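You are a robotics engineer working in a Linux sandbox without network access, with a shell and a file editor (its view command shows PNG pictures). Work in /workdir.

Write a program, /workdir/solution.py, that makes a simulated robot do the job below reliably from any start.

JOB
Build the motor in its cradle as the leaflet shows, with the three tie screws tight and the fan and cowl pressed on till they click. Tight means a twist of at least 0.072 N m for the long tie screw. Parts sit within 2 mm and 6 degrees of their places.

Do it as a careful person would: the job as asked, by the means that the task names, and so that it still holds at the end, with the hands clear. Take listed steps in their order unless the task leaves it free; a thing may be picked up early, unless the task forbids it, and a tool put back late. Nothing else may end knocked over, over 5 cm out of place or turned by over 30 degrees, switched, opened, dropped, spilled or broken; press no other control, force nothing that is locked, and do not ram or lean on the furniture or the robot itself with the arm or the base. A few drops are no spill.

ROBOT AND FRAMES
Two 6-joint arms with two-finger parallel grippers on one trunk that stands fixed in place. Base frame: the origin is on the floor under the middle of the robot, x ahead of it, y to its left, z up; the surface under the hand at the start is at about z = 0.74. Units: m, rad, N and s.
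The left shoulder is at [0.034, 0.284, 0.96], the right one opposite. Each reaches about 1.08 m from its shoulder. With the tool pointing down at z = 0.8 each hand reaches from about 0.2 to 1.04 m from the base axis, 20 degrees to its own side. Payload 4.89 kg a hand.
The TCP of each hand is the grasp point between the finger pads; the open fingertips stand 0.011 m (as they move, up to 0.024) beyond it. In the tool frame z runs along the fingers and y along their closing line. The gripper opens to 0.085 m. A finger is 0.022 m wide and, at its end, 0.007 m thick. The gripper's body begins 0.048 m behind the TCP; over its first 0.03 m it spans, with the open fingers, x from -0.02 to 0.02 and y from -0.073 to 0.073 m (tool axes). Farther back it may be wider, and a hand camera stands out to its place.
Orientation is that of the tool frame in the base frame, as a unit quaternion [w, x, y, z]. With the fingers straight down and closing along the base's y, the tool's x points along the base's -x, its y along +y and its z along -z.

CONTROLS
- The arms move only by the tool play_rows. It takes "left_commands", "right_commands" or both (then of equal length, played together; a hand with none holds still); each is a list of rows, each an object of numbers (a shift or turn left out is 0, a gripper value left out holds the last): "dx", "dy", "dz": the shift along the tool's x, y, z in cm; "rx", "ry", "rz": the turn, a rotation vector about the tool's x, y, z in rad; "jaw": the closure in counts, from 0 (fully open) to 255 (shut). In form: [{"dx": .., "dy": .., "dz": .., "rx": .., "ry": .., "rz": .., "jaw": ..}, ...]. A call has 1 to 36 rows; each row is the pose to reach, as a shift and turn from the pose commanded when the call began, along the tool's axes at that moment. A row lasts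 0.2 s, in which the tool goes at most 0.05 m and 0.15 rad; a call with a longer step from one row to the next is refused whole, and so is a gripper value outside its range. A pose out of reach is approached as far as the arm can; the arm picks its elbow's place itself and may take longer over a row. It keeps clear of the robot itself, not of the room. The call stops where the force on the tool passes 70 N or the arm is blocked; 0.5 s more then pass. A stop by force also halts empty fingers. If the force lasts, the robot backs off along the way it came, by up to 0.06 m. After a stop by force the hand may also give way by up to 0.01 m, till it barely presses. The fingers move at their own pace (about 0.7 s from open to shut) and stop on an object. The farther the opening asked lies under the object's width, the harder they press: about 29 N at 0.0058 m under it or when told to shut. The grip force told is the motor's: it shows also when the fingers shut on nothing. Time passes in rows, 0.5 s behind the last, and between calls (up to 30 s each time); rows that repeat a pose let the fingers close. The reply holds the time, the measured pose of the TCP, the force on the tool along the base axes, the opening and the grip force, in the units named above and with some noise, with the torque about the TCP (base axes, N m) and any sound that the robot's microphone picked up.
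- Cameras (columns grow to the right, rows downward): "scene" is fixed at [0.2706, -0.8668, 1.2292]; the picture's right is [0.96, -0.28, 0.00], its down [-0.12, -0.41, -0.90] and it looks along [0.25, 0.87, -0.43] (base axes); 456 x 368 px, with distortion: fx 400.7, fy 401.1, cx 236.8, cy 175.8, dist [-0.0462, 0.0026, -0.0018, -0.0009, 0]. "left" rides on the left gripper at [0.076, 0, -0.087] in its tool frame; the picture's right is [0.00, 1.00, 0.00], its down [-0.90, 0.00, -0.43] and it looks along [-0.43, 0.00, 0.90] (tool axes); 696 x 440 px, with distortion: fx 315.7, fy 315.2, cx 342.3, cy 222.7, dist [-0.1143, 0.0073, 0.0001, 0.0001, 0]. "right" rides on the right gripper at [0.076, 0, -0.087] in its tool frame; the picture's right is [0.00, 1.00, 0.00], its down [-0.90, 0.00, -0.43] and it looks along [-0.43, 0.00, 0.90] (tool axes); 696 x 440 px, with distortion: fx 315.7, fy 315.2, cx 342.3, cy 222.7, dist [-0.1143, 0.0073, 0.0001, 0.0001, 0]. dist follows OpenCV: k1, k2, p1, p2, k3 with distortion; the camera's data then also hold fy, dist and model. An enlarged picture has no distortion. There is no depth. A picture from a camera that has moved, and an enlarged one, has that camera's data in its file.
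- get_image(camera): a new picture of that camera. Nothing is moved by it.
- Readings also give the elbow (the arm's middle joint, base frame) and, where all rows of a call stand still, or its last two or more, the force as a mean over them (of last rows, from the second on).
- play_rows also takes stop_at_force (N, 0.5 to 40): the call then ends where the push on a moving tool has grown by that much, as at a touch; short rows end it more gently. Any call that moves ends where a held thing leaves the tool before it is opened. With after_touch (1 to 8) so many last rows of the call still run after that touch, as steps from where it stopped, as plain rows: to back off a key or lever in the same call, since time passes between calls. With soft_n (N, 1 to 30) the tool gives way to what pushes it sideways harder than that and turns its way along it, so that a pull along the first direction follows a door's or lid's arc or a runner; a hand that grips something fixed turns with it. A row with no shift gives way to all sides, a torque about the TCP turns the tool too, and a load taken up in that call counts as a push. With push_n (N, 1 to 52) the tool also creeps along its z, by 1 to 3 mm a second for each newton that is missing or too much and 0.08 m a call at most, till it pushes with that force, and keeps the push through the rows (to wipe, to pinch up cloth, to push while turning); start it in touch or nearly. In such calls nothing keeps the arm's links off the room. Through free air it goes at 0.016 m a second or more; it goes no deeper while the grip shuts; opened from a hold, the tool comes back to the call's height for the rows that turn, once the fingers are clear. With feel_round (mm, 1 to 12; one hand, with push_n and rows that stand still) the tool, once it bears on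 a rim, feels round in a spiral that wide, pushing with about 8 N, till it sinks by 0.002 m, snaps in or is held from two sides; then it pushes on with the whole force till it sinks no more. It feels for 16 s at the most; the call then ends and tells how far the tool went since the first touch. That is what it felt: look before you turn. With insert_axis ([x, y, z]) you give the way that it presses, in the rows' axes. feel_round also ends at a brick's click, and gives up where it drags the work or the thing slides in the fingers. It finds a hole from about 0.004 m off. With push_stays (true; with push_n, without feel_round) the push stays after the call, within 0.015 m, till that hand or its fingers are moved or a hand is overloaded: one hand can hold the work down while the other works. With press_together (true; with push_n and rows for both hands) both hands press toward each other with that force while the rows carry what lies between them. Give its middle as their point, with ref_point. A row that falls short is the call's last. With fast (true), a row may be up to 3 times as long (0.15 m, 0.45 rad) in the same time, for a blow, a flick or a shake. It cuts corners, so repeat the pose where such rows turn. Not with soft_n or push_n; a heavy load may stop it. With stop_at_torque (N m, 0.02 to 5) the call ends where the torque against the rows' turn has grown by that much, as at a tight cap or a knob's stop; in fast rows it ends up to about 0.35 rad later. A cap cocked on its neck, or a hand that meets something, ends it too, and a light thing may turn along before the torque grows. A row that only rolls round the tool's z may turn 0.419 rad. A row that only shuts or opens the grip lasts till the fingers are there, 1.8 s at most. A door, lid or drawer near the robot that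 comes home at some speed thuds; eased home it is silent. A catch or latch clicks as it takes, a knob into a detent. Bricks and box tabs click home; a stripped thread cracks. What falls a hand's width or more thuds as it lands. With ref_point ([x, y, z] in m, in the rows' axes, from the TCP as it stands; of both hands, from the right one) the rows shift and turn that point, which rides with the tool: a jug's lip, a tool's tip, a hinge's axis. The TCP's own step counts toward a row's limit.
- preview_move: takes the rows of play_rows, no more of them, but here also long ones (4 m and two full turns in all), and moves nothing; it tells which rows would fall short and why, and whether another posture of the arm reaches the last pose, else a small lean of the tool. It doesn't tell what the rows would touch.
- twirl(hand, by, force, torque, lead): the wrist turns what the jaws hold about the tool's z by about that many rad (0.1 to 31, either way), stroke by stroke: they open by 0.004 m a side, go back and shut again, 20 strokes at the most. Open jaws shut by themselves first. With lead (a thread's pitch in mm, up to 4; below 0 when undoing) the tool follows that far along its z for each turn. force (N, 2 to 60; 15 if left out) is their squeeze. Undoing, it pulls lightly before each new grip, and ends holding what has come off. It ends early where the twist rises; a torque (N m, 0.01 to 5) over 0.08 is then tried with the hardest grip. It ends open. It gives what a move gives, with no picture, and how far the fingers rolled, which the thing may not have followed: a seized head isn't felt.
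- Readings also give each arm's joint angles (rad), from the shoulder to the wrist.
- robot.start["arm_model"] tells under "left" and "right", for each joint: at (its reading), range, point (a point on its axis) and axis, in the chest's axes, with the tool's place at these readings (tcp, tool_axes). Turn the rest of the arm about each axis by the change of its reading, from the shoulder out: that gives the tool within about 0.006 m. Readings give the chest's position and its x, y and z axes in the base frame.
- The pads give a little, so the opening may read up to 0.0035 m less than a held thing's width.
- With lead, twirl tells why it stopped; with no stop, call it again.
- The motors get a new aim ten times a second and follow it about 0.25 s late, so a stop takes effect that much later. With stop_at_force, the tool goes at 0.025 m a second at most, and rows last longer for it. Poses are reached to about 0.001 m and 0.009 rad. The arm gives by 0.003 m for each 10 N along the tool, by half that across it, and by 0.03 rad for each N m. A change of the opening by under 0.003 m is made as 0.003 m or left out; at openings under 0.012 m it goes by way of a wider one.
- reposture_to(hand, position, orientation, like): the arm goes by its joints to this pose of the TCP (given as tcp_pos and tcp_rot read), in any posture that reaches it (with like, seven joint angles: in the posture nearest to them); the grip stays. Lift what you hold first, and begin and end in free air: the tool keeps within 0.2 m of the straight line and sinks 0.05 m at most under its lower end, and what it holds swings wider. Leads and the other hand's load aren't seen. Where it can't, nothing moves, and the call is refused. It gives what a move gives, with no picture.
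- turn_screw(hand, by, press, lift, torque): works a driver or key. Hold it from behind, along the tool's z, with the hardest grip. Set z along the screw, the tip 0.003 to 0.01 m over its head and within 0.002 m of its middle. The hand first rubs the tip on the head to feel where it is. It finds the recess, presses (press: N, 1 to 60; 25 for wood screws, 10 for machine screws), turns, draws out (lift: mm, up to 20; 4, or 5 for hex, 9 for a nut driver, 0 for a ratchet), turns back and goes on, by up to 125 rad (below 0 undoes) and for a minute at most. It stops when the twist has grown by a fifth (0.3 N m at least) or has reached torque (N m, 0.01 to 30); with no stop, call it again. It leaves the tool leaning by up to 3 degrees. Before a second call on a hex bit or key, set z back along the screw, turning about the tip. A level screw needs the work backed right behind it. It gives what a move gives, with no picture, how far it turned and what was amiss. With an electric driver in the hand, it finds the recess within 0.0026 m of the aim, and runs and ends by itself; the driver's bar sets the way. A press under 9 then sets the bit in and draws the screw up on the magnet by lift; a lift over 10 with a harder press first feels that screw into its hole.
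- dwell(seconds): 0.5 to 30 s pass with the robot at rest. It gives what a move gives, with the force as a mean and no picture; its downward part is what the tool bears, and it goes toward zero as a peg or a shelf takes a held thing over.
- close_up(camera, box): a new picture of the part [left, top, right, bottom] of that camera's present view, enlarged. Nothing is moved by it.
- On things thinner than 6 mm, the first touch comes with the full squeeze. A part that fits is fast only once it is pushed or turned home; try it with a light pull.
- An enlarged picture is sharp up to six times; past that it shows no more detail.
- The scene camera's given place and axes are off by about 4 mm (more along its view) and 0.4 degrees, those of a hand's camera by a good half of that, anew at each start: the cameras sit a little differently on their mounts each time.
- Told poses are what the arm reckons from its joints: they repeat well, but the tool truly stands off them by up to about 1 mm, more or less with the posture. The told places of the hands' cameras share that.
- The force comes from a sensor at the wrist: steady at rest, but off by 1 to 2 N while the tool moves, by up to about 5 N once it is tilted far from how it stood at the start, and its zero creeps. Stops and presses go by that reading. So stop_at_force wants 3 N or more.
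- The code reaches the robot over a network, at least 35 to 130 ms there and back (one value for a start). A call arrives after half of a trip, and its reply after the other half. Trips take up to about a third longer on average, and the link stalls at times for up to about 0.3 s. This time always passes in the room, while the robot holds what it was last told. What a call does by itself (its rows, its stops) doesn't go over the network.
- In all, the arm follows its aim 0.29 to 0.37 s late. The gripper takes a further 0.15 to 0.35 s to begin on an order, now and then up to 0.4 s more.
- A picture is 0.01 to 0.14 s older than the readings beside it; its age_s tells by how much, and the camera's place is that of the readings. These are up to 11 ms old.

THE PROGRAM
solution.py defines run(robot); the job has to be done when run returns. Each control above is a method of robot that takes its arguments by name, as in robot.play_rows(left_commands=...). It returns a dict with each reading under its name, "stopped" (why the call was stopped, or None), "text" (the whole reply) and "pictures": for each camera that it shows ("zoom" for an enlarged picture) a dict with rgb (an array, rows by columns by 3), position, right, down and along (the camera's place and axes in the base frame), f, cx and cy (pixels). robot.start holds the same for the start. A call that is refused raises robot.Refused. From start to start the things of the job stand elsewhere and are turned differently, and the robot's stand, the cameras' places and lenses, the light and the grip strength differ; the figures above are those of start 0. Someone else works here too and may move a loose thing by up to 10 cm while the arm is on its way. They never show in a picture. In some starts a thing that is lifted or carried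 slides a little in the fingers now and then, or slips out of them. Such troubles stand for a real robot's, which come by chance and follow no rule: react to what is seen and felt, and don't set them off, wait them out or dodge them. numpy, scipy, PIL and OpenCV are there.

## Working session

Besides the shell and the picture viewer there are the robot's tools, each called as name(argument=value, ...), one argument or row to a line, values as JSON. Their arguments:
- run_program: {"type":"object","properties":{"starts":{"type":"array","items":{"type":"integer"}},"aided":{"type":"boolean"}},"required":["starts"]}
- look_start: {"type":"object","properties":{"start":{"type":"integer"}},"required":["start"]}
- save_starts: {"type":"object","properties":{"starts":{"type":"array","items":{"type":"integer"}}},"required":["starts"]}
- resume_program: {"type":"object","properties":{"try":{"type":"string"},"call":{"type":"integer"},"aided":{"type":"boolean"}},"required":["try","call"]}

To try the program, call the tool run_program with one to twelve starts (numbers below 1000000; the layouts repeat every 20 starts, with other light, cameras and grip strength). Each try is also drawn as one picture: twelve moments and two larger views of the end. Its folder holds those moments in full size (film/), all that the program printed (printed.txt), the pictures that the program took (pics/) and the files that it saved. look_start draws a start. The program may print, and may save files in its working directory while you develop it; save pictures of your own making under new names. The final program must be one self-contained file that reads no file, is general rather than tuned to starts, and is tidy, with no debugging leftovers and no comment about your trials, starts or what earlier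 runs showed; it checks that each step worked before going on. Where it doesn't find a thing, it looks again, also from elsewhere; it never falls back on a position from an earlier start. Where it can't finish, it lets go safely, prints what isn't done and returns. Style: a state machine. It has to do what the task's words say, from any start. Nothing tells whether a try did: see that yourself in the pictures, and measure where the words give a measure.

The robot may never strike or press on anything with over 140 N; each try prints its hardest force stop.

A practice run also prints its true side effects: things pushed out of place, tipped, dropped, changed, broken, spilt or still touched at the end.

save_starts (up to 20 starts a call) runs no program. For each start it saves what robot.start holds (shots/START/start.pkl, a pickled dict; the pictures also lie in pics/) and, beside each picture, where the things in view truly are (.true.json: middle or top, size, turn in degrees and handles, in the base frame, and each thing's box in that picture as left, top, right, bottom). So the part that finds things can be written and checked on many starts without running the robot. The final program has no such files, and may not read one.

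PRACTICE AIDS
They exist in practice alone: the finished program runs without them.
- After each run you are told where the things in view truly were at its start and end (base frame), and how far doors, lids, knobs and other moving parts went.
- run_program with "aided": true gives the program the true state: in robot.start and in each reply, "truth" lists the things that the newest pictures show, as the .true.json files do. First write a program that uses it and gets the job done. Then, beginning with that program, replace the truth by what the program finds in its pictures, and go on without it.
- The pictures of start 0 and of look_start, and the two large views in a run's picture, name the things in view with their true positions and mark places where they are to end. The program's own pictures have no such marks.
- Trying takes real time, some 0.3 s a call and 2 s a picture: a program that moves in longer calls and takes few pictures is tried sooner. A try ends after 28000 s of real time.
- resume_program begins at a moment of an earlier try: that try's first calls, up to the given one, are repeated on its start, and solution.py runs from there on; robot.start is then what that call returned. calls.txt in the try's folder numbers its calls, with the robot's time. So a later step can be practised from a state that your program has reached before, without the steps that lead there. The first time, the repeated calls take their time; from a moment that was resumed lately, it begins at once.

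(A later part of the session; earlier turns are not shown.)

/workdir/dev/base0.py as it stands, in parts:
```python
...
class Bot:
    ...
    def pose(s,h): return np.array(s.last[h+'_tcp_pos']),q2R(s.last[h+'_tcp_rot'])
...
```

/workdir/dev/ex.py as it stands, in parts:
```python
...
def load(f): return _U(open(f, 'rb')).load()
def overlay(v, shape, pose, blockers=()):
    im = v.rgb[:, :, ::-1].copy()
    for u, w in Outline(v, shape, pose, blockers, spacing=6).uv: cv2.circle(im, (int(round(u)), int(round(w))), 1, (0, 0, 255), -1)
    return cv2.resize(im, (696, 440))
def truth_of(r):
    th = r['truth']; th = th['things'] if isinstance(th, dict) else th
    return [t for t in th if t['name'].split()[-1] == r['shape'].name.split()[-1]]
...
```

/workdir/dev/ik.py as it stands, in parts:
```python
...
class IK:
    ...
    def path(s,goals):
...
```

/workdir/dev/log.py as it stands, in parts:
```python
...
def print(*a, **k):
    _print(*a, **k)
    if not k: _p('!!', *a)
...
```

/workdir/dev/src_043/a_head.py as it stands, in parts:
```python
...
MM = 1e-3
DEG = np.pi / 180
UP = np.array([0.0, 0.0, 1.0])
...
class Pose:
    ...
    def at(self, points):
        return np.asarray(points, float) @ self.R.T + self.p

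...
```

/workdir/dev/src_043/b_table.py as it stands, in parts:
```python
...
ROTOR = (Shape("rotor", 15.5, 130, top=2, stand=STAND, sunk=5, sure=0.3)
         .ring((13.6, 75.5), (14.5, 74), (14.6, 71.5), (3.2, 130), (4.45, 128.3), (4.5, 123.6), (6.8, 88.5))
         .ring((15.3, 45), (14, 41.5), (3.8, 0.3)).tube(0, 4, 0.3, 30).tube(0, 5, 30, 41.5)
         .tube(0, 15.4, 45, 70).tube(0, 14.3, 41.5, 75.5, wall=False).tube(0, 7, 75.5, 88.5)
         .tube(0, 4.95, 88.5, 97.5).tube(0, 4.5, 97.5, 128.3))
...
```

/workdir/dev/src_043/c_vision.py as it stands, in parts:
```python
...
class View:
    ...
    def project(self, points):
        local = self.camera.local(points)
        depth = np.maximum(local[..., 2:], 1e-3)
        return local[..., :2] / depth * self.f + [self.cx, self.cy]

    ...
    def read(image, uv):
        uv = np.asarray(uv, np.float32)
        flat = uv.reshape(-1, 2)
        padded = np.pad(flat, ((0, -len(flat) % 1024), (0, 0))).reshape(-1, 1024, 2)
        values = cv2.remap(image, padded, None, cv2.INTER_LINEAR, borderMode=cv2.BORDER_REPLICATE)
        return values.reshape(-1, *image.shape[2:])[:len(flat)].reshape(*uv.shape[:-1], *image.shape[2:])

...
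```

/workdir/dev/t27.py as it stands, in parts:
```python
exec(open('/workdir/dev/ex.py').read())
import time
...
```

```bash
cd /workdir; r=runs/043_start8; python3 dev/mont.py v/a.png 2 1.0 $r/m027_change.jpg $r/m028_examine_rotor.jpg $r/m030_offer_rotor.jpg $r/m031_carry_rotor.jpg; cat dev/log.py; cat src/e_bench.py
```

```text
# ===== development logging (not part of the final file)
import pickle as _pk, os as _os, time as _time, traceback as _tb, re as _re
np.set_printoptions(precision=2, suppress=True, linewidth=200)
_S = {'n': 0, 'b': None, 'calls': 0, 't': 0, 'truth': None}
_LOG = open('log.txt', 'w')
def _p(*a):
    print(*a, file=_LOG); _LOG.flush()
_print = print
def print(*a, **k):
    _print(*a, **k)
    if not k: _p('!!', *a)
def _f(p):
    return '(%.1f %.1f %.1f)' % tuple((np.asarray(p) - [0, 0, 0.74]) * 1000)
def _tv(pose):
    return '(%.1f %.1f)' % (pose.R[0, 2] / DEG, pose.R[1, 2] / DEG)
_KNOWN = {}
def _truth(things):
    things = things['things'] if isinstance(things, dict) else things
    for t in things:
        name = t['name'].split()[-1]; c = np.array(t['centre']); old = _KNOWN.setdefault(name, [])
        if any(norm(c - o[0]) < 0.0016 and abs(t.get('tilt', 0) - o[1]) < 2 and abs(wrap(t['yaw'] - o[2], 360)) < 3 for o in old): continue
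        many = {'bearing': 2, 'screw': 3}.get(name, 1)
        if len(old) >= many and _S['calls'] > 2: _p('     truth', name, '(%.0f %.0f %.0f)' % tuple((c - [0, 0, .74]) * 1000), 'yaw', t['yaw'], 'tilt', t.get('tilt'))
        old.append((c, t.get('tilt', 0), t['yaw']))
        if many == 1: del old[:-1]
class _Robot:
    def __init__(s, r): s.r = r; s.start = r.start; s.Refused = r.Refused
    def __getattr__(s, name):
        def call(**k):
            _S['calls'] += 1
            try: rep = getattr(s.r, name)(**k)
            except s.r.Refused as e:
                _p('  #%d %s REFUSED %s' % (_S['calls'], name, e)); raise
            _S['t'] = rep.get('time_s', _S['t'])
            if rep.get('truth'): _truth(rep['truth']); _S['truth'] = rep['truth']
            if name in ('close_up', 'get_image', 'preview_move'):
                if name == 'preview_move': _p('  preview', rep['text'][:200])
                return rep
            side = k.get('hand') or ('left' if 'left_commands' in k else 'right' if 'right_commands' in k else _S['b'].arm.side)
            rows = k.get(side + '_commands', [])
            opt = {a: b for a, b in k.items() if 'commands' not in a and a != 'hand'}
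            w, x, y, z = rep[side + '_tcp_rot']; P = Pose(rep[side + '_tcp_pos'], Rotation.from_quat([x, y, z, w]).as_matrix())
            extra = [l for l in rep['text'].split('\n') if not _re.match(r'(time_s|left_|right_|chest|truth|left joints|right joints)', l) and l.strip()]
            _p('  #%d t%.0f %s %s n%d %s -> %s h%.1f lean%s F%s M%s w%.1f g%.0f %s' % (_S['calls'], _S['t'], side[0], name, len(rows), opt or '', _f(P.p), heading(P) / DEG, _tv(P),
               rep[side + '_wrist_force'], rep[side + '_moment'], rep[side + '_gripper_width'] * 1000, rep[side + '_finger_force'], ' | '.join(extra)[:600]))
            return rep
        return call
def _draw(view, shape, fit, guess, blockers, tag):
    im = np.clip(view.image, 0, 255).astype(np.uint8)[:, :, ::-1].copy()
    for u, v in Outline(view, shape, fit.pose, blockers, spacing=7).uv: cv2.circle(im, (int(round(u)), int(round(v))), 1, (0, 0, 255), -1)
    _S['n'] += 1; name = 'm%03d_%s_%s.jpg' % (_S['n'], tag, shape.name.split()[-1])
    cv2.putText(im, '%.2f' % fit.score, (3, 32), 0, 0.6, (255, 0, 0), 2); cv2.imwrite(name, im); return name
_match = match
def match(view, shape, guess, spread, blockers=(), *a, **k):
    fit = _match(view, shape, guess, spread, blockers, *a, **k)
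    import sys
    who = sys._getframe(1).f_code.co_name
    if who == 'check_hold': _S['holds'] = _S.get('holds', 0) + 1
    if who not in ('sightings', 'calibrated', 'hunt', 'confirmed', 'examine'):
        name = _draw(view, shape, fit, guess, blockers, _S.get('state', ''))
        _pk.dump(dict(call=view.call, camera=(view.camera.p, view.camera.R), shape=shape.name, guess=(guess.p, guess.R), fit=(fit.pose.p, fit.pose.R), spread=spread, tint=view.tint,
                      tool=view.tool, opening=view.opening, blockers=[(s.name, p.p, p.R) for s, p in [*blockers, *view.blockers[1:]]], who=who, pic=view.pic), open(name[:-4] + '.pkl', 'wb'))
        _p('   fit %s %s score %.2f at %s yaw %.1f tilt %s moved %s dyaw %.1f' % (name[:4], shape.name, fit.score, _f(fit.pose.p), fit.pose.yaw / DEG, _tv(fit.pose), (fit.pose.p - guess.p) * 1000, wrap(fit.pose.yaw - guess.yaw) / DEG), who)
    return fit
_picture = Arm.picture
def _pic(self, box):
    v = _picture(self, box); v.call = _S['calls']; v.tool = (self.pose.p, self.pose.R); v.opening = self.opening; return v
Arm.picture = _pic
_vinit = View.__init__
def _vi(self, picture, *a):
    _vinit(self, picture, *a); self.pic = dict(picture); self.pic['rgb'] = cv2.imencode('.jpg', np.ascontiguousarray(picture['rgb']), [1, 97])[1]
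View.__init__ = _vi
def _wrap(name):
    f = getattr(Builder, name)
    def g(self, *a, **k):
        _S['state'] = name
        _p('== %s %s  (call %d, t %.0f)' % (name, self.todo[0].shape.name if self.todo else '', _S['calls'], _S['t']))
        if name in ('choose', 'aim_driver', 'search', 'present', 'carry'): _save(self, name)
        if STOP(self, name): return None
        r = f(self, *a, **k)
        if name == 'survey': _p('   ', [(t.shape.name, _f(t.pose.p), round(t.worth, 2)) for t in self.bench.loose])
        if name == 'calibrate': _p('   ', [(s, a.mount.p * 1000, turn_vector(a.mount.R) * 1000, a.table) for s, a in self.arms.items()])
        if self.hold: _p('    hold', self.hold.p * 1000, _tv(self.hold))
        return r
    g.__name__ = name; setattr(Builder, name, g)
_NAMES = {id(v): k for k, v in globals().items() if isinstance(v, Shape)}
View.__getstate__ = lambda s: dict(pic=s.pic, camera=s.camera, tint=s.tint, opening=s.opening, tool=s.tool)
def _vset(s, d):
    pic = dict(d['pic']); pic['rgb'] = cv2.imdecode(pic['rgb'], 1); s.__init__(pic, None, d['tint']); s.camera = d['camera']; s.opening = d['opening']; s.tool = d['tool']; s.blockers = [(fingers(s.opening), Pose(*s.tool))]
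View.__setstate__ = _vset
class _P(_pk.Pickler):
    def persistent_id(s, o):
        if isinstance(o, Shape) and id(o) in _NAMES: return ('shape', _NAMES[id(o)])
        if isinstance(o, Step): return ('step', STEPS.index(o))
        if isinstance(o, _Robot): return ('robot', 0)
        if isinstance(o, Grasp): return ('grasp', [g for s in STEPS for g in (s.top, *s.sides)].index(o))
        if isinstance(o, type) and o.__name__ in globals() and globals()[o.__name__] is o and o is not Rotation: return ('class', o.__name__)
class _U(_pk.Unpickler):
    def persistent_load(s, i): return {'shape': globals().get, 'class': globals().get, 'step': STEPS.__getitem__, 'grasp': [g for s in STEPS for g in (s.top, *s.sides)].__getitem__, 'robot': lambda _: _S['robot']}[i[0]](i[1])
def _save(b, name):
    _P(open('s%03d_%s.pkl' % (_S['calls'], name), 'wb')).dump({k: v for k, v in b.__dict__.items() if not callable(v) or k == 'robot'})
for _n in ('survey calibrate choose sight locate grip carry insert press check finish tighten aim_driver set_down give_up search present offer take_back').split():
    if hasattr(Builder, _n): _wrap(_n)
def _true(shape, near):
    th = _S['truth'] or []; th = th['things'] if isinstance(th, dict) else th
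    c = [t for t in th if t['name'].split()[-1] == shape.name.split()[-1]]
    if not c: return 'no truth'
    t = min(c, key=lambda t: norm(near - t['centre'])); return 'truth off %s t%d y%d' % (((near - t['centre']) / MM).round().astype(int), t['tilt'], t['yaw'])
_examine = Builder.examine
def _ex(self, view, change):
    _S['n'] += 1; im = np.clip(view.image, 0, 255).astype(np.uint8)[:, :, ::-1].copy()
    for k, p in enumerate(patches(change, 3)): im[p] = im[p] * 0.5 + np.array([(0, 0, 127), (0, 127, 0), (127, 0, 0)][k])
    cv2.imwrite('m%03d_change.jpg' % _S['n'], im); _p('   change m%03d' % _S['n'], [int(p.sum()) for p in patches(change, 3)])
    _S['views'] = []; shape = self.thing.shape
    for fit in _examine(self, view, change):
        ims = []; _S['n'] += 1
        for v in _S['views'][-2:]:
            im = np.clip(v.image, 0, 255).astype(np.uint8)[:, :, ::-1].copy()
            for u, w in Outline(v, shape, fit.pose, self.bench.solids(), spacing=7).uv: cv2.circle(im, (int(round(u)), int(round(w))), 1, (0, 0, 255), -1)
            cv2.putText(im, '%.2f' % fit.score, (3, 32), 0, 0.8, (255, 0, 0), 2); ims.append(cv2.resize(im, (696, 440)))
        cv2.imwrite('m%03d_examine_%s.jpg' % (_S['n'], shape.name.split()[-1]), np.hstack(ims))
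        _P(open('m%03d_examine.pkl' % _S['n'], 'wb')).dump(dict(view=view, views=_S['views'], change=np.float16(change), fit=fit, shape=shape, solids=self.bench.solids(), truth=_S['truth'], before=self.before[2]))
        _p('   exam m%03d %.2f at %s tilt %.0f %s' % (_S['n'], fit.score, _f(fit.pose.at(shape.middle)), fit.pose.tilt / DEG, _true(shape, fit.pose.at(shape.middle))))
        yield fit
Builder.examine = _ex
_look = Arm.look
def _lk(self, *a, **k):
    v = _look(self, *a, **k); _S.setdefault('views', []).append(v); del _S['views'][:-12]; return v
Arm.look = _lk
_grip = Builder.grip
def _gr(self):
    t = self.thing
    if not t.waits: _p('   astray %s %s y%.0f l%.0f at %s tilt %.0f %s' % (self.arm.side, 'top' if self.grasp is self.step.top else self.step.sides.index(self.grasp), self.approach[0] / DEG, self.approach[1] / DEG, _f(t.pose.at(t.shape.middle)), t.pose.tilt / DEG, _true(t.shape, t.pose.at(t.shape.middle))))
    return _grip(self)
_gr.__name__ = 'grip'; Builder.grip = _gr
def run(robot):
    robot = _S['robot'] = _Robot(robot)
    global START
    START = ([n for n, k in globals().get('KEYS', {}).items() if norm(np.r_[robot.start['left_tcp_pos'], robot.start['right_tcp_pos']] - k) < 0.002] + [-1])[0]
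    if robot.start.get('truth'): _truth(robot.start['truth'])
    try:
        if RESUME:
            b = Builder.__new__(Builder); b.__dict__ = _U(open(RESUME, 'rb')).load(); _S['b'] = b
            name = _os.path.basename(RESUME)[:-4]; _S['calls'] = int(name[1:].split('_')[0])
            first = getattr(b, name.split('_', 1)[1])
            if 'HOOK' in globals(): first = HOOK(b) or first
            b.survey = first
        else:
            b = _S['b'] = Builder(robot)
            if 'SETUP' in globals(): SETUP(b)
        b.run()
    except Exception:
        _p(_tb.format_exc()); print(_tb.format_exc()[-600:])
    print('calls', _S['calls'], 't', _S['t'], 'todo', [s.shape.name for s in b.todo])
# --------------------------------------------------------------------- bench

COUNTS = {CRADLE: 1, FLANGE: 1, BEARING: 2, STATOR: 1, ROTOR: 1, SHIELD: 1, SCREW: 3, DRIVER: 1, SEAL: 1, FAN: 1,
          COWL: 1}


class Thing:
    """A shape at a pose.  One that waits stands upright on the table or in its stand."""

    def __init__(self, shape, pose, waits=True, worth=0.0, seen=None):
        self.shape, self.pose, self.waits = shape, pose, waits
        self.worth, self.seen = worth, seen           # how well it showed; to which arm, at which camera pose

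    def stand(self):
        return standing(self.shape, self.pose) if self.waits else []

    def overlaps(self, other):
        return norm((self.pose.p - other.pose.p)[:2]) < 0.8 * (self.shape.radius + other.shape.radius)


def underside(opening):
    """Points on the lowest faces of the gripper, its camera and the wrist, in the tool frame."""
    half, tip = opening / 2 / MM, fingertip_reach(opening) / MM
    faces = [(-11, 11, half, half + 7, tip), *((-11, 11, half, half + 14, tip - back) for back in (6, 17, 28)),
             (-20, 20, half, half + 31, tip - 40), (-20, 20, 0, half / 2 + 52, tip - 56), (-20, 20, 0, 73, tip - 70),
             (-55, 100, 0, 20, -80), (-38, 38, 0, 38, -95), (-110, 110, 0, 110, -185)]
    points = [(x, side * y, z) for x0, x1, y0, y1, z in faces for side in (-1, 1)
              for x in np.linspace(x0, x1, 9) for y in np.linspace(y0, y1, 5)]
    return np.array(points) * MM


class Bench:
    """What is known to be on the table: waiting things, their stands, and the motor as far as it is built."""

    def __init__(self):
        self.loose, self.built, self.stands = [], [], []

    def having(self, shape):
        return [thing for thing in self.loose if thing.shape is shape]

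    def missing(self):
        known = [thing.shape for thing in self.loose + self.built]
        return [shape for shape, count in COUNTS.items() if known.count(shape) < count]

    def topmost(self, shape):
        return [thing for thing in self.stands + self.built if thing.shape is shape][-1]

    def solids(self, but=None):
        things = [thing for thing in self.loose + self.built + self.stands if thing is not but]
        return [(thing.shape, thing.pose) for thing in things] + sum((thing.stand() for thing in self.loose), [])

    def forget(self, thing):
        self.loose = [other for other in self.loose if other is not thing]
        self.built = [other for other in self.built if other is not thing]

    def take(self, thing):
        """Notes that a thing has left its place, and that its stand stays."""
        self.forget(thing)
        for stand in (Thing(*solid) for solid in thing.stand()):
            if not any(stand.overlaps(other) for other in self.stands):
                self.stands.append(stand)

    def learn(self, arm, view, shapes):
        """Takes in the things of these shapes that an arm's view shows; the best fit explains a place."""
        seen = []
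        for shape in shapes:
            for fit in sightings(view, shape, arm.table, COUNTS[shape] + 3):
                cover, apart = apartness(view, shape, fit.pose)
                worth = fit.score * cover * (cover * min(apart + 0.2, 0.85) if shape is SCREW else apart)
                if fit.score > 0.42 and worth > 0.3:
                    seen.append(Thing(shape, fit.pose, worth=worth, seen=(arm, view.told)))
        kept = []
        for thing in sorted(self.loose + seen, key=lambda thing: -thing.worth):
            alike = sum(other.shape is thing.shape for other in kept + self.built)
            if alike < COUNTS[thing.shape] and not any(thing.overlaps(other) for other in kept + self.built):
                kept.append(thing)
        self.loose = kept

    def correct(self):
        """Moves the waiting things to where the cameras would have seen them, had they been calibrated."""
        for thing in self.loose:
            (arm, told), top = thing.seen, UP * thing.shape.height
            camera = told * arm.mount
            ray = camera.R @ told.local(thing.pose.at(top))
            thing.pose.p = camera.p + ray * (arm.table + thing.shape.sunk + top[2] - camera.p[2]) / ray[2] - top

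    def riddles(self, view, table):
        """How much each pixel shows something on the table that no known thing explains; from 1 on it counts."""
        uv = view.pixels()
        ground = view.on_level(uv, table)
        strange = view.strangeness(uv) / 1.4 * (ground[..., 0] > FALL_AREA[0, 0])
        _, labels = cv2.connectedComponents(np.uint8(strange > 1))
        beyond = np.unique(labels[~within(WORK_AREA, ground)])
        return strange * ~np.isin(labels, beyond) * ~view.covered(self.solids() + view.blockers, 6)

    def floor(self, points, table):
        """How high the table or the known things are under the points."""
        posts = prisms(self.solids())
        beside = gaps(points.reshape(-1, 3), posts)[0]
        return np.where(beside < 0, posts[:, -1], table).max(1).reshape(points.shape[:-1])

    def landing(self, view, pixel, table):
        """Where the ray through a pixel first meets a known thing or the table."""
        points = np.array([view.on_level(pixel, level) for level in table + np.arange(160, -1, -2) * MM])
        return points[np.argmax(points[:, 2] < self.floor(points, table) + 1 * MM)]

    def posts(self, but=None):
        """What the hand has to keep clear of.  A part that is far out shows that there is room up to it."""
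        farther = max(but.pose.at(but.shape.middle)[0] - 0.58, 0) if but else 0
        return prisms(self.solids(but) + [(FAR_SIDE, Pose([farther, 0, TABLE]))])


def prisms(solids):
    """The solids as upright posts with round corners: x, y, yaw, two half widths, rounding and top."""
    rows = []
    for shape, pose in solids:
        for x, y, _, outer, _, top in shape.tubes:
            rows.append([*pose.at([x, y, 0])[:2], 0, 0, 0, outer, pose.p[2] + top])
        for low, high, axes in shape.boxes:
            box = pose * Pose(axes @ (low + high) / 2, axes)
            rows.append([*box.p[:2], box.yaw, *(high - low)[:2] / 2, 0, pose.p[2] + high[2]])
    return np.array(rows).reshape(-1, 7)


def gaps(points, posts):
    """How far each point is beside and above each post."""
    x, y, yaw, length, width, rounding, top = posts.T
    offset = (points[:, :1] - x + 1j * (points[:, 1:2] - y)) * np.exp(-1j * yaw)
    along, across = np.abs(offset.real) - length, np.abs(offset.imag) - width
    beside = np.hypot(np.maximum(along, 0), np.maximum(across, 0)) + np.minimum(np.maximum(along, across), 0)
    return beside - rounding, points[:, 2:] - top


def clearance(points, posts):
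    return float(np.maximum(*gaps(points, posts)).min(initial=1.0))
```

View /workdir/v/a.png

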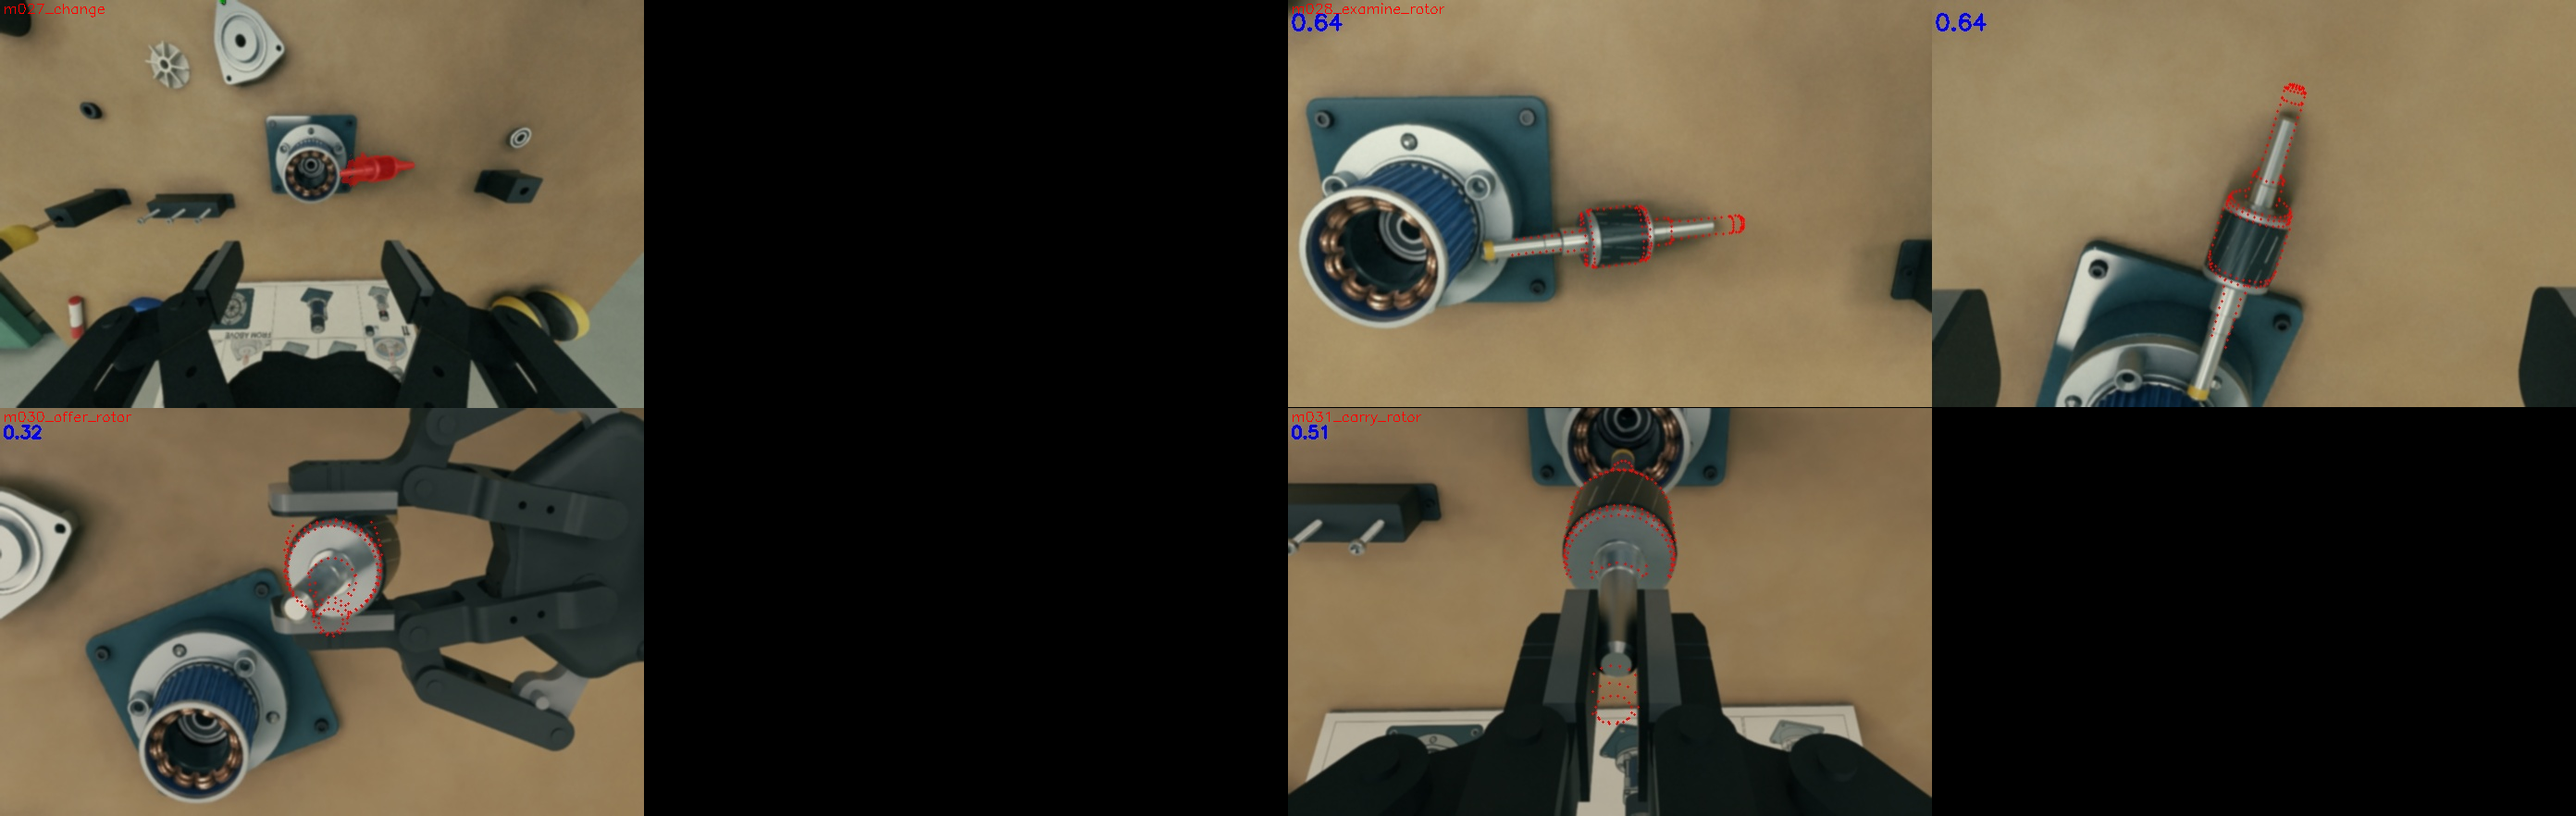

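```bash
cd /workdir; ls runs/*/m*_examine_rotor.jpg | wc -l; ls runs/*/m*_examine_rotor.jpg | tr '\n' ' '; cat > dev/t50.py <<'E'
exec(open('/workdir/dev/ex.py').read())
import os
for f in sorted(glob.glob('/workdir/runs/*/m*_examine_rotor.jpg')):
    p = f.replace('_rotor.jpg', '.pkl')
    if not os.path.exists(p): continue
    try: r = load(p)
    except Exception as e: print(p, 'ERR', e); continue
    t = truth_of(r) if r.get('truth') else []
    fit = r['fit']
    if not t: print(p[14:], 'no truth', '%.2f' % fit.score); continue
    t = t[0]
    print(p[14:], '%.2f' % fit.score, 'tilt %.0f' % (fit.pose.tilt / DEG), 'true', t['tilt'], t['yaw'], ((fit.pose.at(ROTOR.middle) - t['centre']) / MM).round(), len(r['views']))
print(t)
E
OMP_NUM_THREADS=1 python3 dev/t50.py
```

```text
44
runs/036_start1001/m023_examine_rotor.jpg runs/036_start1003/m029_examine_rotor.jpg runs/036_start1003/m030_examine_rotor.jpg runs/036_start1003/m031_examine_rotor.jpg runs/036_start1003/m032_examine_rotor.jpg runs/036_start1003/m036_examine_rotor.jpg runs/036_start1003/m037_examine_rotor.jpg runs/036_start1003/m041_examine_rotor.jpg runs/036_start1003/m042_examine_rotor.jpg runs/036_start5/m029_examine_rotor.jpg runs/036_start5/m032_examine_rotor.jpg runs/036_start5/m040_examine_rotor.jpg runs/036_start5/m044_examine_rotor.jpg runs/036_start5/m046_examine_rotor.jpg runs/036_start5/m058_examine_rotor.jpg runs/036_start5/m062_examine_rotor.jpg runs/036_start5/m064_examine_rotor.jpg runs/036_start5/m068_examine_rotor.jpg runs/036_start5/m069_examine_rotor.jpg runs/036_start5/m071_examine_rotor.jpg runs/036_start5/m075_examine_rotor.jpg runs/036_start5/m083_examine_rotor.jpg runs/036_start5/m088_examine_rotor.jpg runs/037_start34/m030_examine_rotor.jpg runs/037_start34/m032_examine_rotor.jpg runs/037_start34/m033_examine_rotor.jpg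 runs/037_start34/m035_examine_rotor.jpg runs/037_start34/m037_examine_rotor.jpg runs/037_start34/m039_examine_rotor.jpg runs/037_start34/m042_examine_rotor.jpg runs/037_start34/m045_examine_rotor.jpg runs/039_start11/m027_examine_rotor.jpg runs/039_start11/m039_examine_rotor.jpg runs/039_start11/m051_examine_rotor.jpg runs/039_start7/m024_examine_rotor.jpg runs/041_start11/m024_examine_rotor.jpg runs/041_start8/m035_examine_rotor.jpg runs/043_start13/m033_examine_rotor.jpg runs/043_start13/m036_examine_rotor.jpg runs/043_start17/m030_examine_rotor.jpg runs/043_start2/m030_examine_rotor.jpg runs/043_start4/m030_examine_rotor.jpg runs/043_start5/m039_examine_rotor.jpg runs/043_start8/m028_examine_rotor.jpg 036_start1001/m023_examine.pkl 0.83 tilt 90 true 90 149.0 [-1. -2. -0.] 5
036_start1003/m029_examine.pkl 0.14 tilt 10 true 20 -93.0 [  4.   6. -22.] 4
036_start1003/m030_examine.pkl 0.22 tilt 81 true 20 -93.0 [ 49.   4. -93.] 6
036_start1003/m031_examine.pkl 0.07 tilt 105 true 20 -93.0 [ 54. 320. -96.] 8
036_start1003/m032_examine.pkl 0.33 tilt 91 true 20 -93.0 [ 547. -524. -101.] 10
036_start1003/m036_examine.pkl 0.35 tilt 85 true 20 -93.0 [ 320.  -20. -100.] 5
036_start1003/m037_examine.pkl 0.38 tilt 97 true 20 -93.0 [ 207. -614. -101.] 7
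036_start1003/m041_examine.pkl 0.14 tilt 91 true 20 -93.0 [  6. -38. -95.] 4
036_start1003/m042_examine.pkl 0.13 tilt 93 true 20 -93.0 [  3. -41. -95.] 6
036_start5/m029_examine.pkl 0.70 tilt 91 true 90 -3.0 [ 0. -2. -4.] 5
036_start5/m032_examine.pkl 0.47 tilt 88 true 90 -3.0 [ 117. -380.   -0.] 3
036_start5/m040_examine.pkl 0.42 tilt 90 true 90 -3.0 [  54. -683.   -1.] 3
036_start5/m044_examine.pkl 0.15 tilt 85 true 90 -3.0 [  7. -45.   0.] 3
036_start5/m046_examine.pkl 0.43 tilt 85 true 90 -3.0 [  49. -683.   -0.] 3
036_start5/m058_examine.pkl 0.43 tilt 88 true 90 -3.0 [  48. -683.   -0.] 3
036_start5/m062_examine.pkl 0.43 tilt 92 true 90 -3.0 [  52. -683.   -1.] 3
036_start5/m064_examine.pkl 0.39 tilt 93 true 90 -3.0 [  10. -683.   -1.] 3
036_start5/m068_examine.pkl 0.16 tilt 99 true 90 -3.0 [-3. -1. -1.] 4
036_start5/m069_examine.pkl 0.13 tilt 86 true 90 -3.0 [-250.  -54.    6.] 6
036_start5/m071_examine.pkl 0.43 tilt 86 true 90 -3.0 [  49. -682.   -0.] 3
036_start5/m075_examine.pkl 0.42 tilt 90 true 90 -3.0 [  55. -683.   -1.] 3
036_start5/m083_examine.pkl 0.15 tilt 100 true 90 -3.0 [-3. -2. -1.] 3
036_start5/m088_examine.pkl 0.42 tilt 90 true 90 -3.0 [  50. -684.   -1.] 3
037_start34/m030_examine.pkl 0.37 tilt 99 true 25 -79.0 [-271. -444.  -81.] 3
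037_start34/m032_examine.pkl 0.14 tilt 95 true 25 -79.0 [   7. -262.  -76.] 5
037_start34/m033_examine.pkl 0.21 tilt 95 true 25 -79.0 [ 42. 366. -82.] 7
037_start34/m035_examine.pkl 0.11 tilt 80 true 25 -79.0 [ -4. -24. -79.] 3
037_start34/m037_examine.pkl 0.11 tilt 88 true 25 -79.0 [106. 352. -80.] 3
037_start34/m039_examine.pkl 0.11 tilt 100 true 25 -79.0 [ 14.  -2. -80.] 3
037_start34/m042_examine.pkl 0.12 tilt 76 true 0 -98.0 [ 18. -24. -50.] 3
037_start34/m045_examine.pkl 0.06 tilt 88 true 0 -98.0 [ 17.   9. -53.] 3
039_start11/m027_examine.pkl 0.13 tilt 95 true 90 -44.0 [ 222. -341.  745.] 3
039_start11/m039_examine.pkl 0.24 tilt 82 true 90 -44.0 [   2. -433.  741.] 3
039_start11/m051_examine.pkl 0.24 tilt 81 true 90 -44.0 [   2. -430.  742.] 3
039_start7/m024_examine.pkl 0.73 tilt 92 true 90 -20.0 [ 1. -1. -0.] 3
041_start11/m024_examine.pkl 0.79 tilt 92 true 90 -16.0 [-1. -1. -0.] 5
041_start8/m035_examine.pkl 0.25 tilt 101 true 90 -173.0 [-463. -182.    0.] 3
043_start13/m033_examine.pkl 0.64 tilt 92 true 90 21.0 [-1. -0. -0.] 4
043_start13/m036_examine.pkl 0.81 tilt 90 true 90 75.0 [-1. -0.  0.] 4
043_start17/m030_examine.pkl 0.89 tilt 90 true 90 29.0 [ 0.  1. -0.] 3
043_start2/m030_examine.pkl 0.91 tilt 87 true 90 176.0 [-1. -1. -0.] 3
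043_start4/m030_examine.pkl 0.91 tilt 88 true 90 171.0 [ 0. -1.  0.] 3
043_start5/m039_examine.pkl 0.86 tilt 92 true 90 -13.0 [-1. -2. -1.] 3
043_start8/m028_examine.pkl 0.64 tilt 98 true 69 -16.0 [  2.  11. -11.] 4
{'name': 'motor rotor', 'centre': [0.467, 0.116, 0.767], 'size': [0.031, 0.031, 0.13], 'yaw': -16.0, 'tilt': 69, 'foot_top_z': [0.723, 0.812]}
```

```bash
cd /workdir; cat > dev/t51.py <<'E'
exec(open('/workdir/dev/ex.py').read())
L = '036_start1001/m023 036_start5/m029 039_start7/m024 041_start11/m024 043_start13/m033 043_start13/m036 043_start17/m030 043_start2/m030 043_start4/m030 043_start5/m039 043_start8/m028'.split()
ims = []
for n in L:
    r = load('/workdir/runs/%s_examine.pkl' % n); fit = r['fit']
    zs = np.arange(-20, 145, 5) * MM
    for v in [r['view']] + r['views'][-2:]:
        c = v.read(v.image, v.project(fit.pose.at(np.outer(zs, UP))))
        y = np.log((c[:, 1] + 8) / (c[:, 2] + 8))
        print(n, v.tint.round(), '%.2f' % np.log((v.tint[1] + 8) / (v.tint[2] + 8)), (y * 10).round().astype(int))
    ims.append(overlay(r['views'][-1], ROTOR, fit.pose))
ims.append(ims[0] * 0)
cv2.imwrite('/workdir/v/a.png', cv2.resize(np.vstack([np.hstack(ims[k:k + 4]) for k in (0, 4, 8)]), None, fx=.7, fy=.7))
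E
OMP_NUM_THREADS=1 python3 dev/t51.py
```

```text
036_start1001/m023 [142. 118.  83.] 0.33 [3 3 3 3 1 1 1 1 1 1 1 1 1 1 1 0 1 1 1 1 1 1 1 1 1 1 1 1 2 7 3 3 3]
036_start1001/m023 [155. 132.  94.] 0.32 [3 3 3 3 1 1 1 1 1 1 1 0 0 0 0 0 0 0 0 0 0 0 0 0 0 0 1 0 0 6 3 3 3]
036_start1001/m023 [155. 132.  94.] 0.32 [3 3 3 3 1 0 0 0 0 0 1 1 1 1 0 0 0 0 0 0 0 0 1 0 1 1 0 1 1 2 4 3 3]
036_start5/m029 [163. 134.  96.] 0.31 [2 1 2 2 1 1 1 1 1 1 1 1 1 0 0 0 0 0 0 1 1 1 1 1 1 1 1 1 2 3 3 3 3]
036_start5/m029 [173. 146. 106.] 0.30 [3 3 3 3 1 1 1 1 1 1 1 1 1 0 0 0 0 0 0 1 1 1 1 1 1 1 1 1 1 4 2 3 3]
036_start5/m029 [173. 146. 106.] 0.30 [3 3 3 3 1 0 0 0 0 0 0 0 0 1 0 0 0 0 0 0 0 0 0 0 0 0 0 0 0 1 4 3 3]
039_start7/m024 [157. 134.  96.] 0.31 [ 3  3  3  3  2  1  1  1  1  1  1  1  1  0  1  0  0  1  1  1  1  1  1  1  1  1  1  1  1  4  2 -1 -1]
039_start7/m024 [153. 133.  95.] 0.31 [ 3  3  3  3  2  1  1  1  1  1  1  1  1  0  0  0  0  0  0  1  1  0  0  0  0  0  1  0  0  4  1 -1 -1]
039_start7/m024 [153. 133.  95.] 0.31 [ 3  3  3  3  2  1  1  1  1  1  1  1  1  1  0  0  0  0  0  0  1  1  1  1  1  1  1  1  1  1  6 -1 -1]
041_start11/m024 [172. 148. 110.] 0.28 [0 0 2 3 1 1 1 1 1 1 1 0 0 0 0 0 0 0 0 0 1 1 1 1 1 1 1 1 3 4 3 3 3]
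041_start11/m024 [162. 140. 104.] 0.28 [3 3 3 3 1 0 0 0 0 0 0 0 0 0 0 0 0 0 0 0 1 1 1 1 1 1 1 1 1 4 2 2 2]
041_start11/m024 [162. 140. 104.] 0.28 [2 2 2 2 1 1 1 1 1 1 1 1 0 0 0 0 0 0 0 0 0 1 1 1 1 1 1 1 1 1 5 3 3]
043_start13/m033 [171. 146. 101.] 0.35 [4 4 4 4 3 1 1 1 1 1 1 1 1 1 1 1 1 1 1 1 1 1 1 1 1 1 1 1 2 3 5 4 4]
043_start13/m033 [185. 160. 113.] 0.33 [3 4 4 4 2 1 1 1 1 1 1 0 0 1 1 0 1 1 0 1 0 0 0 1 1 0 0 0 1 5 3 3 3]
043_start13/m033 [185. 160. 113.] 0.33 [1 1 1 1 1 1 1 1 1 1 1 1 1 1 1 1 1 1 1 1 1 1 1 1 1 1 1 1 1 5 3 3 3]
043_start13/m036 [185. 159. 110.] 0.35 [3 4 4 3 2 2 2 2 1 1 1 1 1 1 1 1 0 1 1 1 1 1 1 1 1 1 1 1 1 3 4 4 4]
043_start13/m036 [185. 160. 113.] 0.33 [4 4 4 4 2 1 1 1 1 1 1 1 1 1 1 1 1 0 1 1 1 1 1 1 1 1 1 1 1 6 3 3 3]
043_start13/m036 [185. 160. 113.] 0.33 [4 4 4 4 1 1 1 1 1 1 1 1 1 1 1 1 1 1 1 1 1 1 1 1 1 1 1 1 1 7 3 3 3]
043_start17/m030 [165. 142. 101.] 0.32 [3 3 3 3 2 1 1 1 1 1 1 1 1 1 0 0 0 0 0 0 1 1 1 1 1 1 1 1 1 2 5 3 3]
043_start17/m030 [165. 144. 102.] 0.32 [3 3 3 3 2 1 1 1 1 1 1 1 1 0 0 0 0 0 1 1 1 1 1 1 1 1 1 1 1 4 3 3 3]
043_start17/m030 [165. 144. 102.] 0.32 [0 2 3 3 1 1 1 1 1 1 1 1 0 1 0 0 0 1 1 1 1 1 1 1 1 1 1 1 1 5 3 3 3]
043_start2/m030 [163. 138. 101.] 0.29 [3 3 3 3 2 1 1 1 1 1 1 1 1 0 0 0 0 0 0 0 0 0 1 1 1 1 1 1 1 3 3 3 3]
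043_start2/m030 [159. 135.  98.] 0.30 [3 3 3 3 1 0 0 0 1 0 0 0 0 0 0 0 0 0 0 0 0 1 0 0 0 1 1 0 0 6 2 3 3]
043_start2/m030 [159. 135.  98.] 0.30 [3 3 3 3 3 0 0 0 0 0 1 0 0 1 1 0 0 0 0 0 0 1 1 1 0 1 1 1 1 6 3 3 3]
043_start4/m030 [166. 137.  97.] 0.32 [3 3 3 3 2 1 1 1 1 1 1 1 1 1 0 1 1 0 0 1 1 1 1 1 1 1 1 1 2 3 4 3 3]
043_start4/m030 [148. 121.  86.] 0.32 [3 3 3 3 1 1 1 1 1 1 1 1 1 1 0 0 0 0 0 1 1 1 1 1 1 1 1 1 1 5 3 3 3]
043_start4/m030 [148. 121.  86.] 0.32 [3 3 3 4 2 1 1 1 1 1 1 1 1 1 1 1 1 1 1 1 1 1 1 1 1 1 1 1 1 5 3 3 3]
043_start5/m039 [157. 130.  93.] 0.31 [1 2 3 3 2 1 1 1 1 1 1 0 0 0 0 0 0 0 1 1 1 1 1 1 1 1 1 1 3 4 3 3 3]
043_start5/m039 [173. 146. 106.] 0.30 [3 3 3 3 1 1 1 1 1 1 1 1 1 0 0 0 0 0 0 1 1 1 1 1 1 1 1 1 1 4 2 3 3]
043_start5/m039 [173. 146. 106.] 0.30 [3 3 3 3 1 1 1 1 1 1 1 1 1 1 1 0 0 0 0 0 0 1 1 1 1 1 1 1 1 1 6 3 3]
043_start8/m028 [137. 117.  83.] 0.31 [ 0  1  2 -1  1  1  1  1  1  1  1  1  1  1  0  0  0  0  0  1  1  0  1  1  1  1  1  3  3  3  3  3  3]
043_start8/m028 [138. 121.  86.] 0.31 [-2  0  7  1  1  1  1  1  1  1  1  1  1  0  1  0  0  0  0  0  1  1  1  1  1  1  1  3  3  3  3  3  3]
043_start8/m028 [138. 121.  86.] 0.31 [1 1 1 1 1 1 1 1 1 1 1 1 0 0 0 0 0 0 1 1 1 1 0 1 0 1 1 2 3 3 3 3 3]
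```

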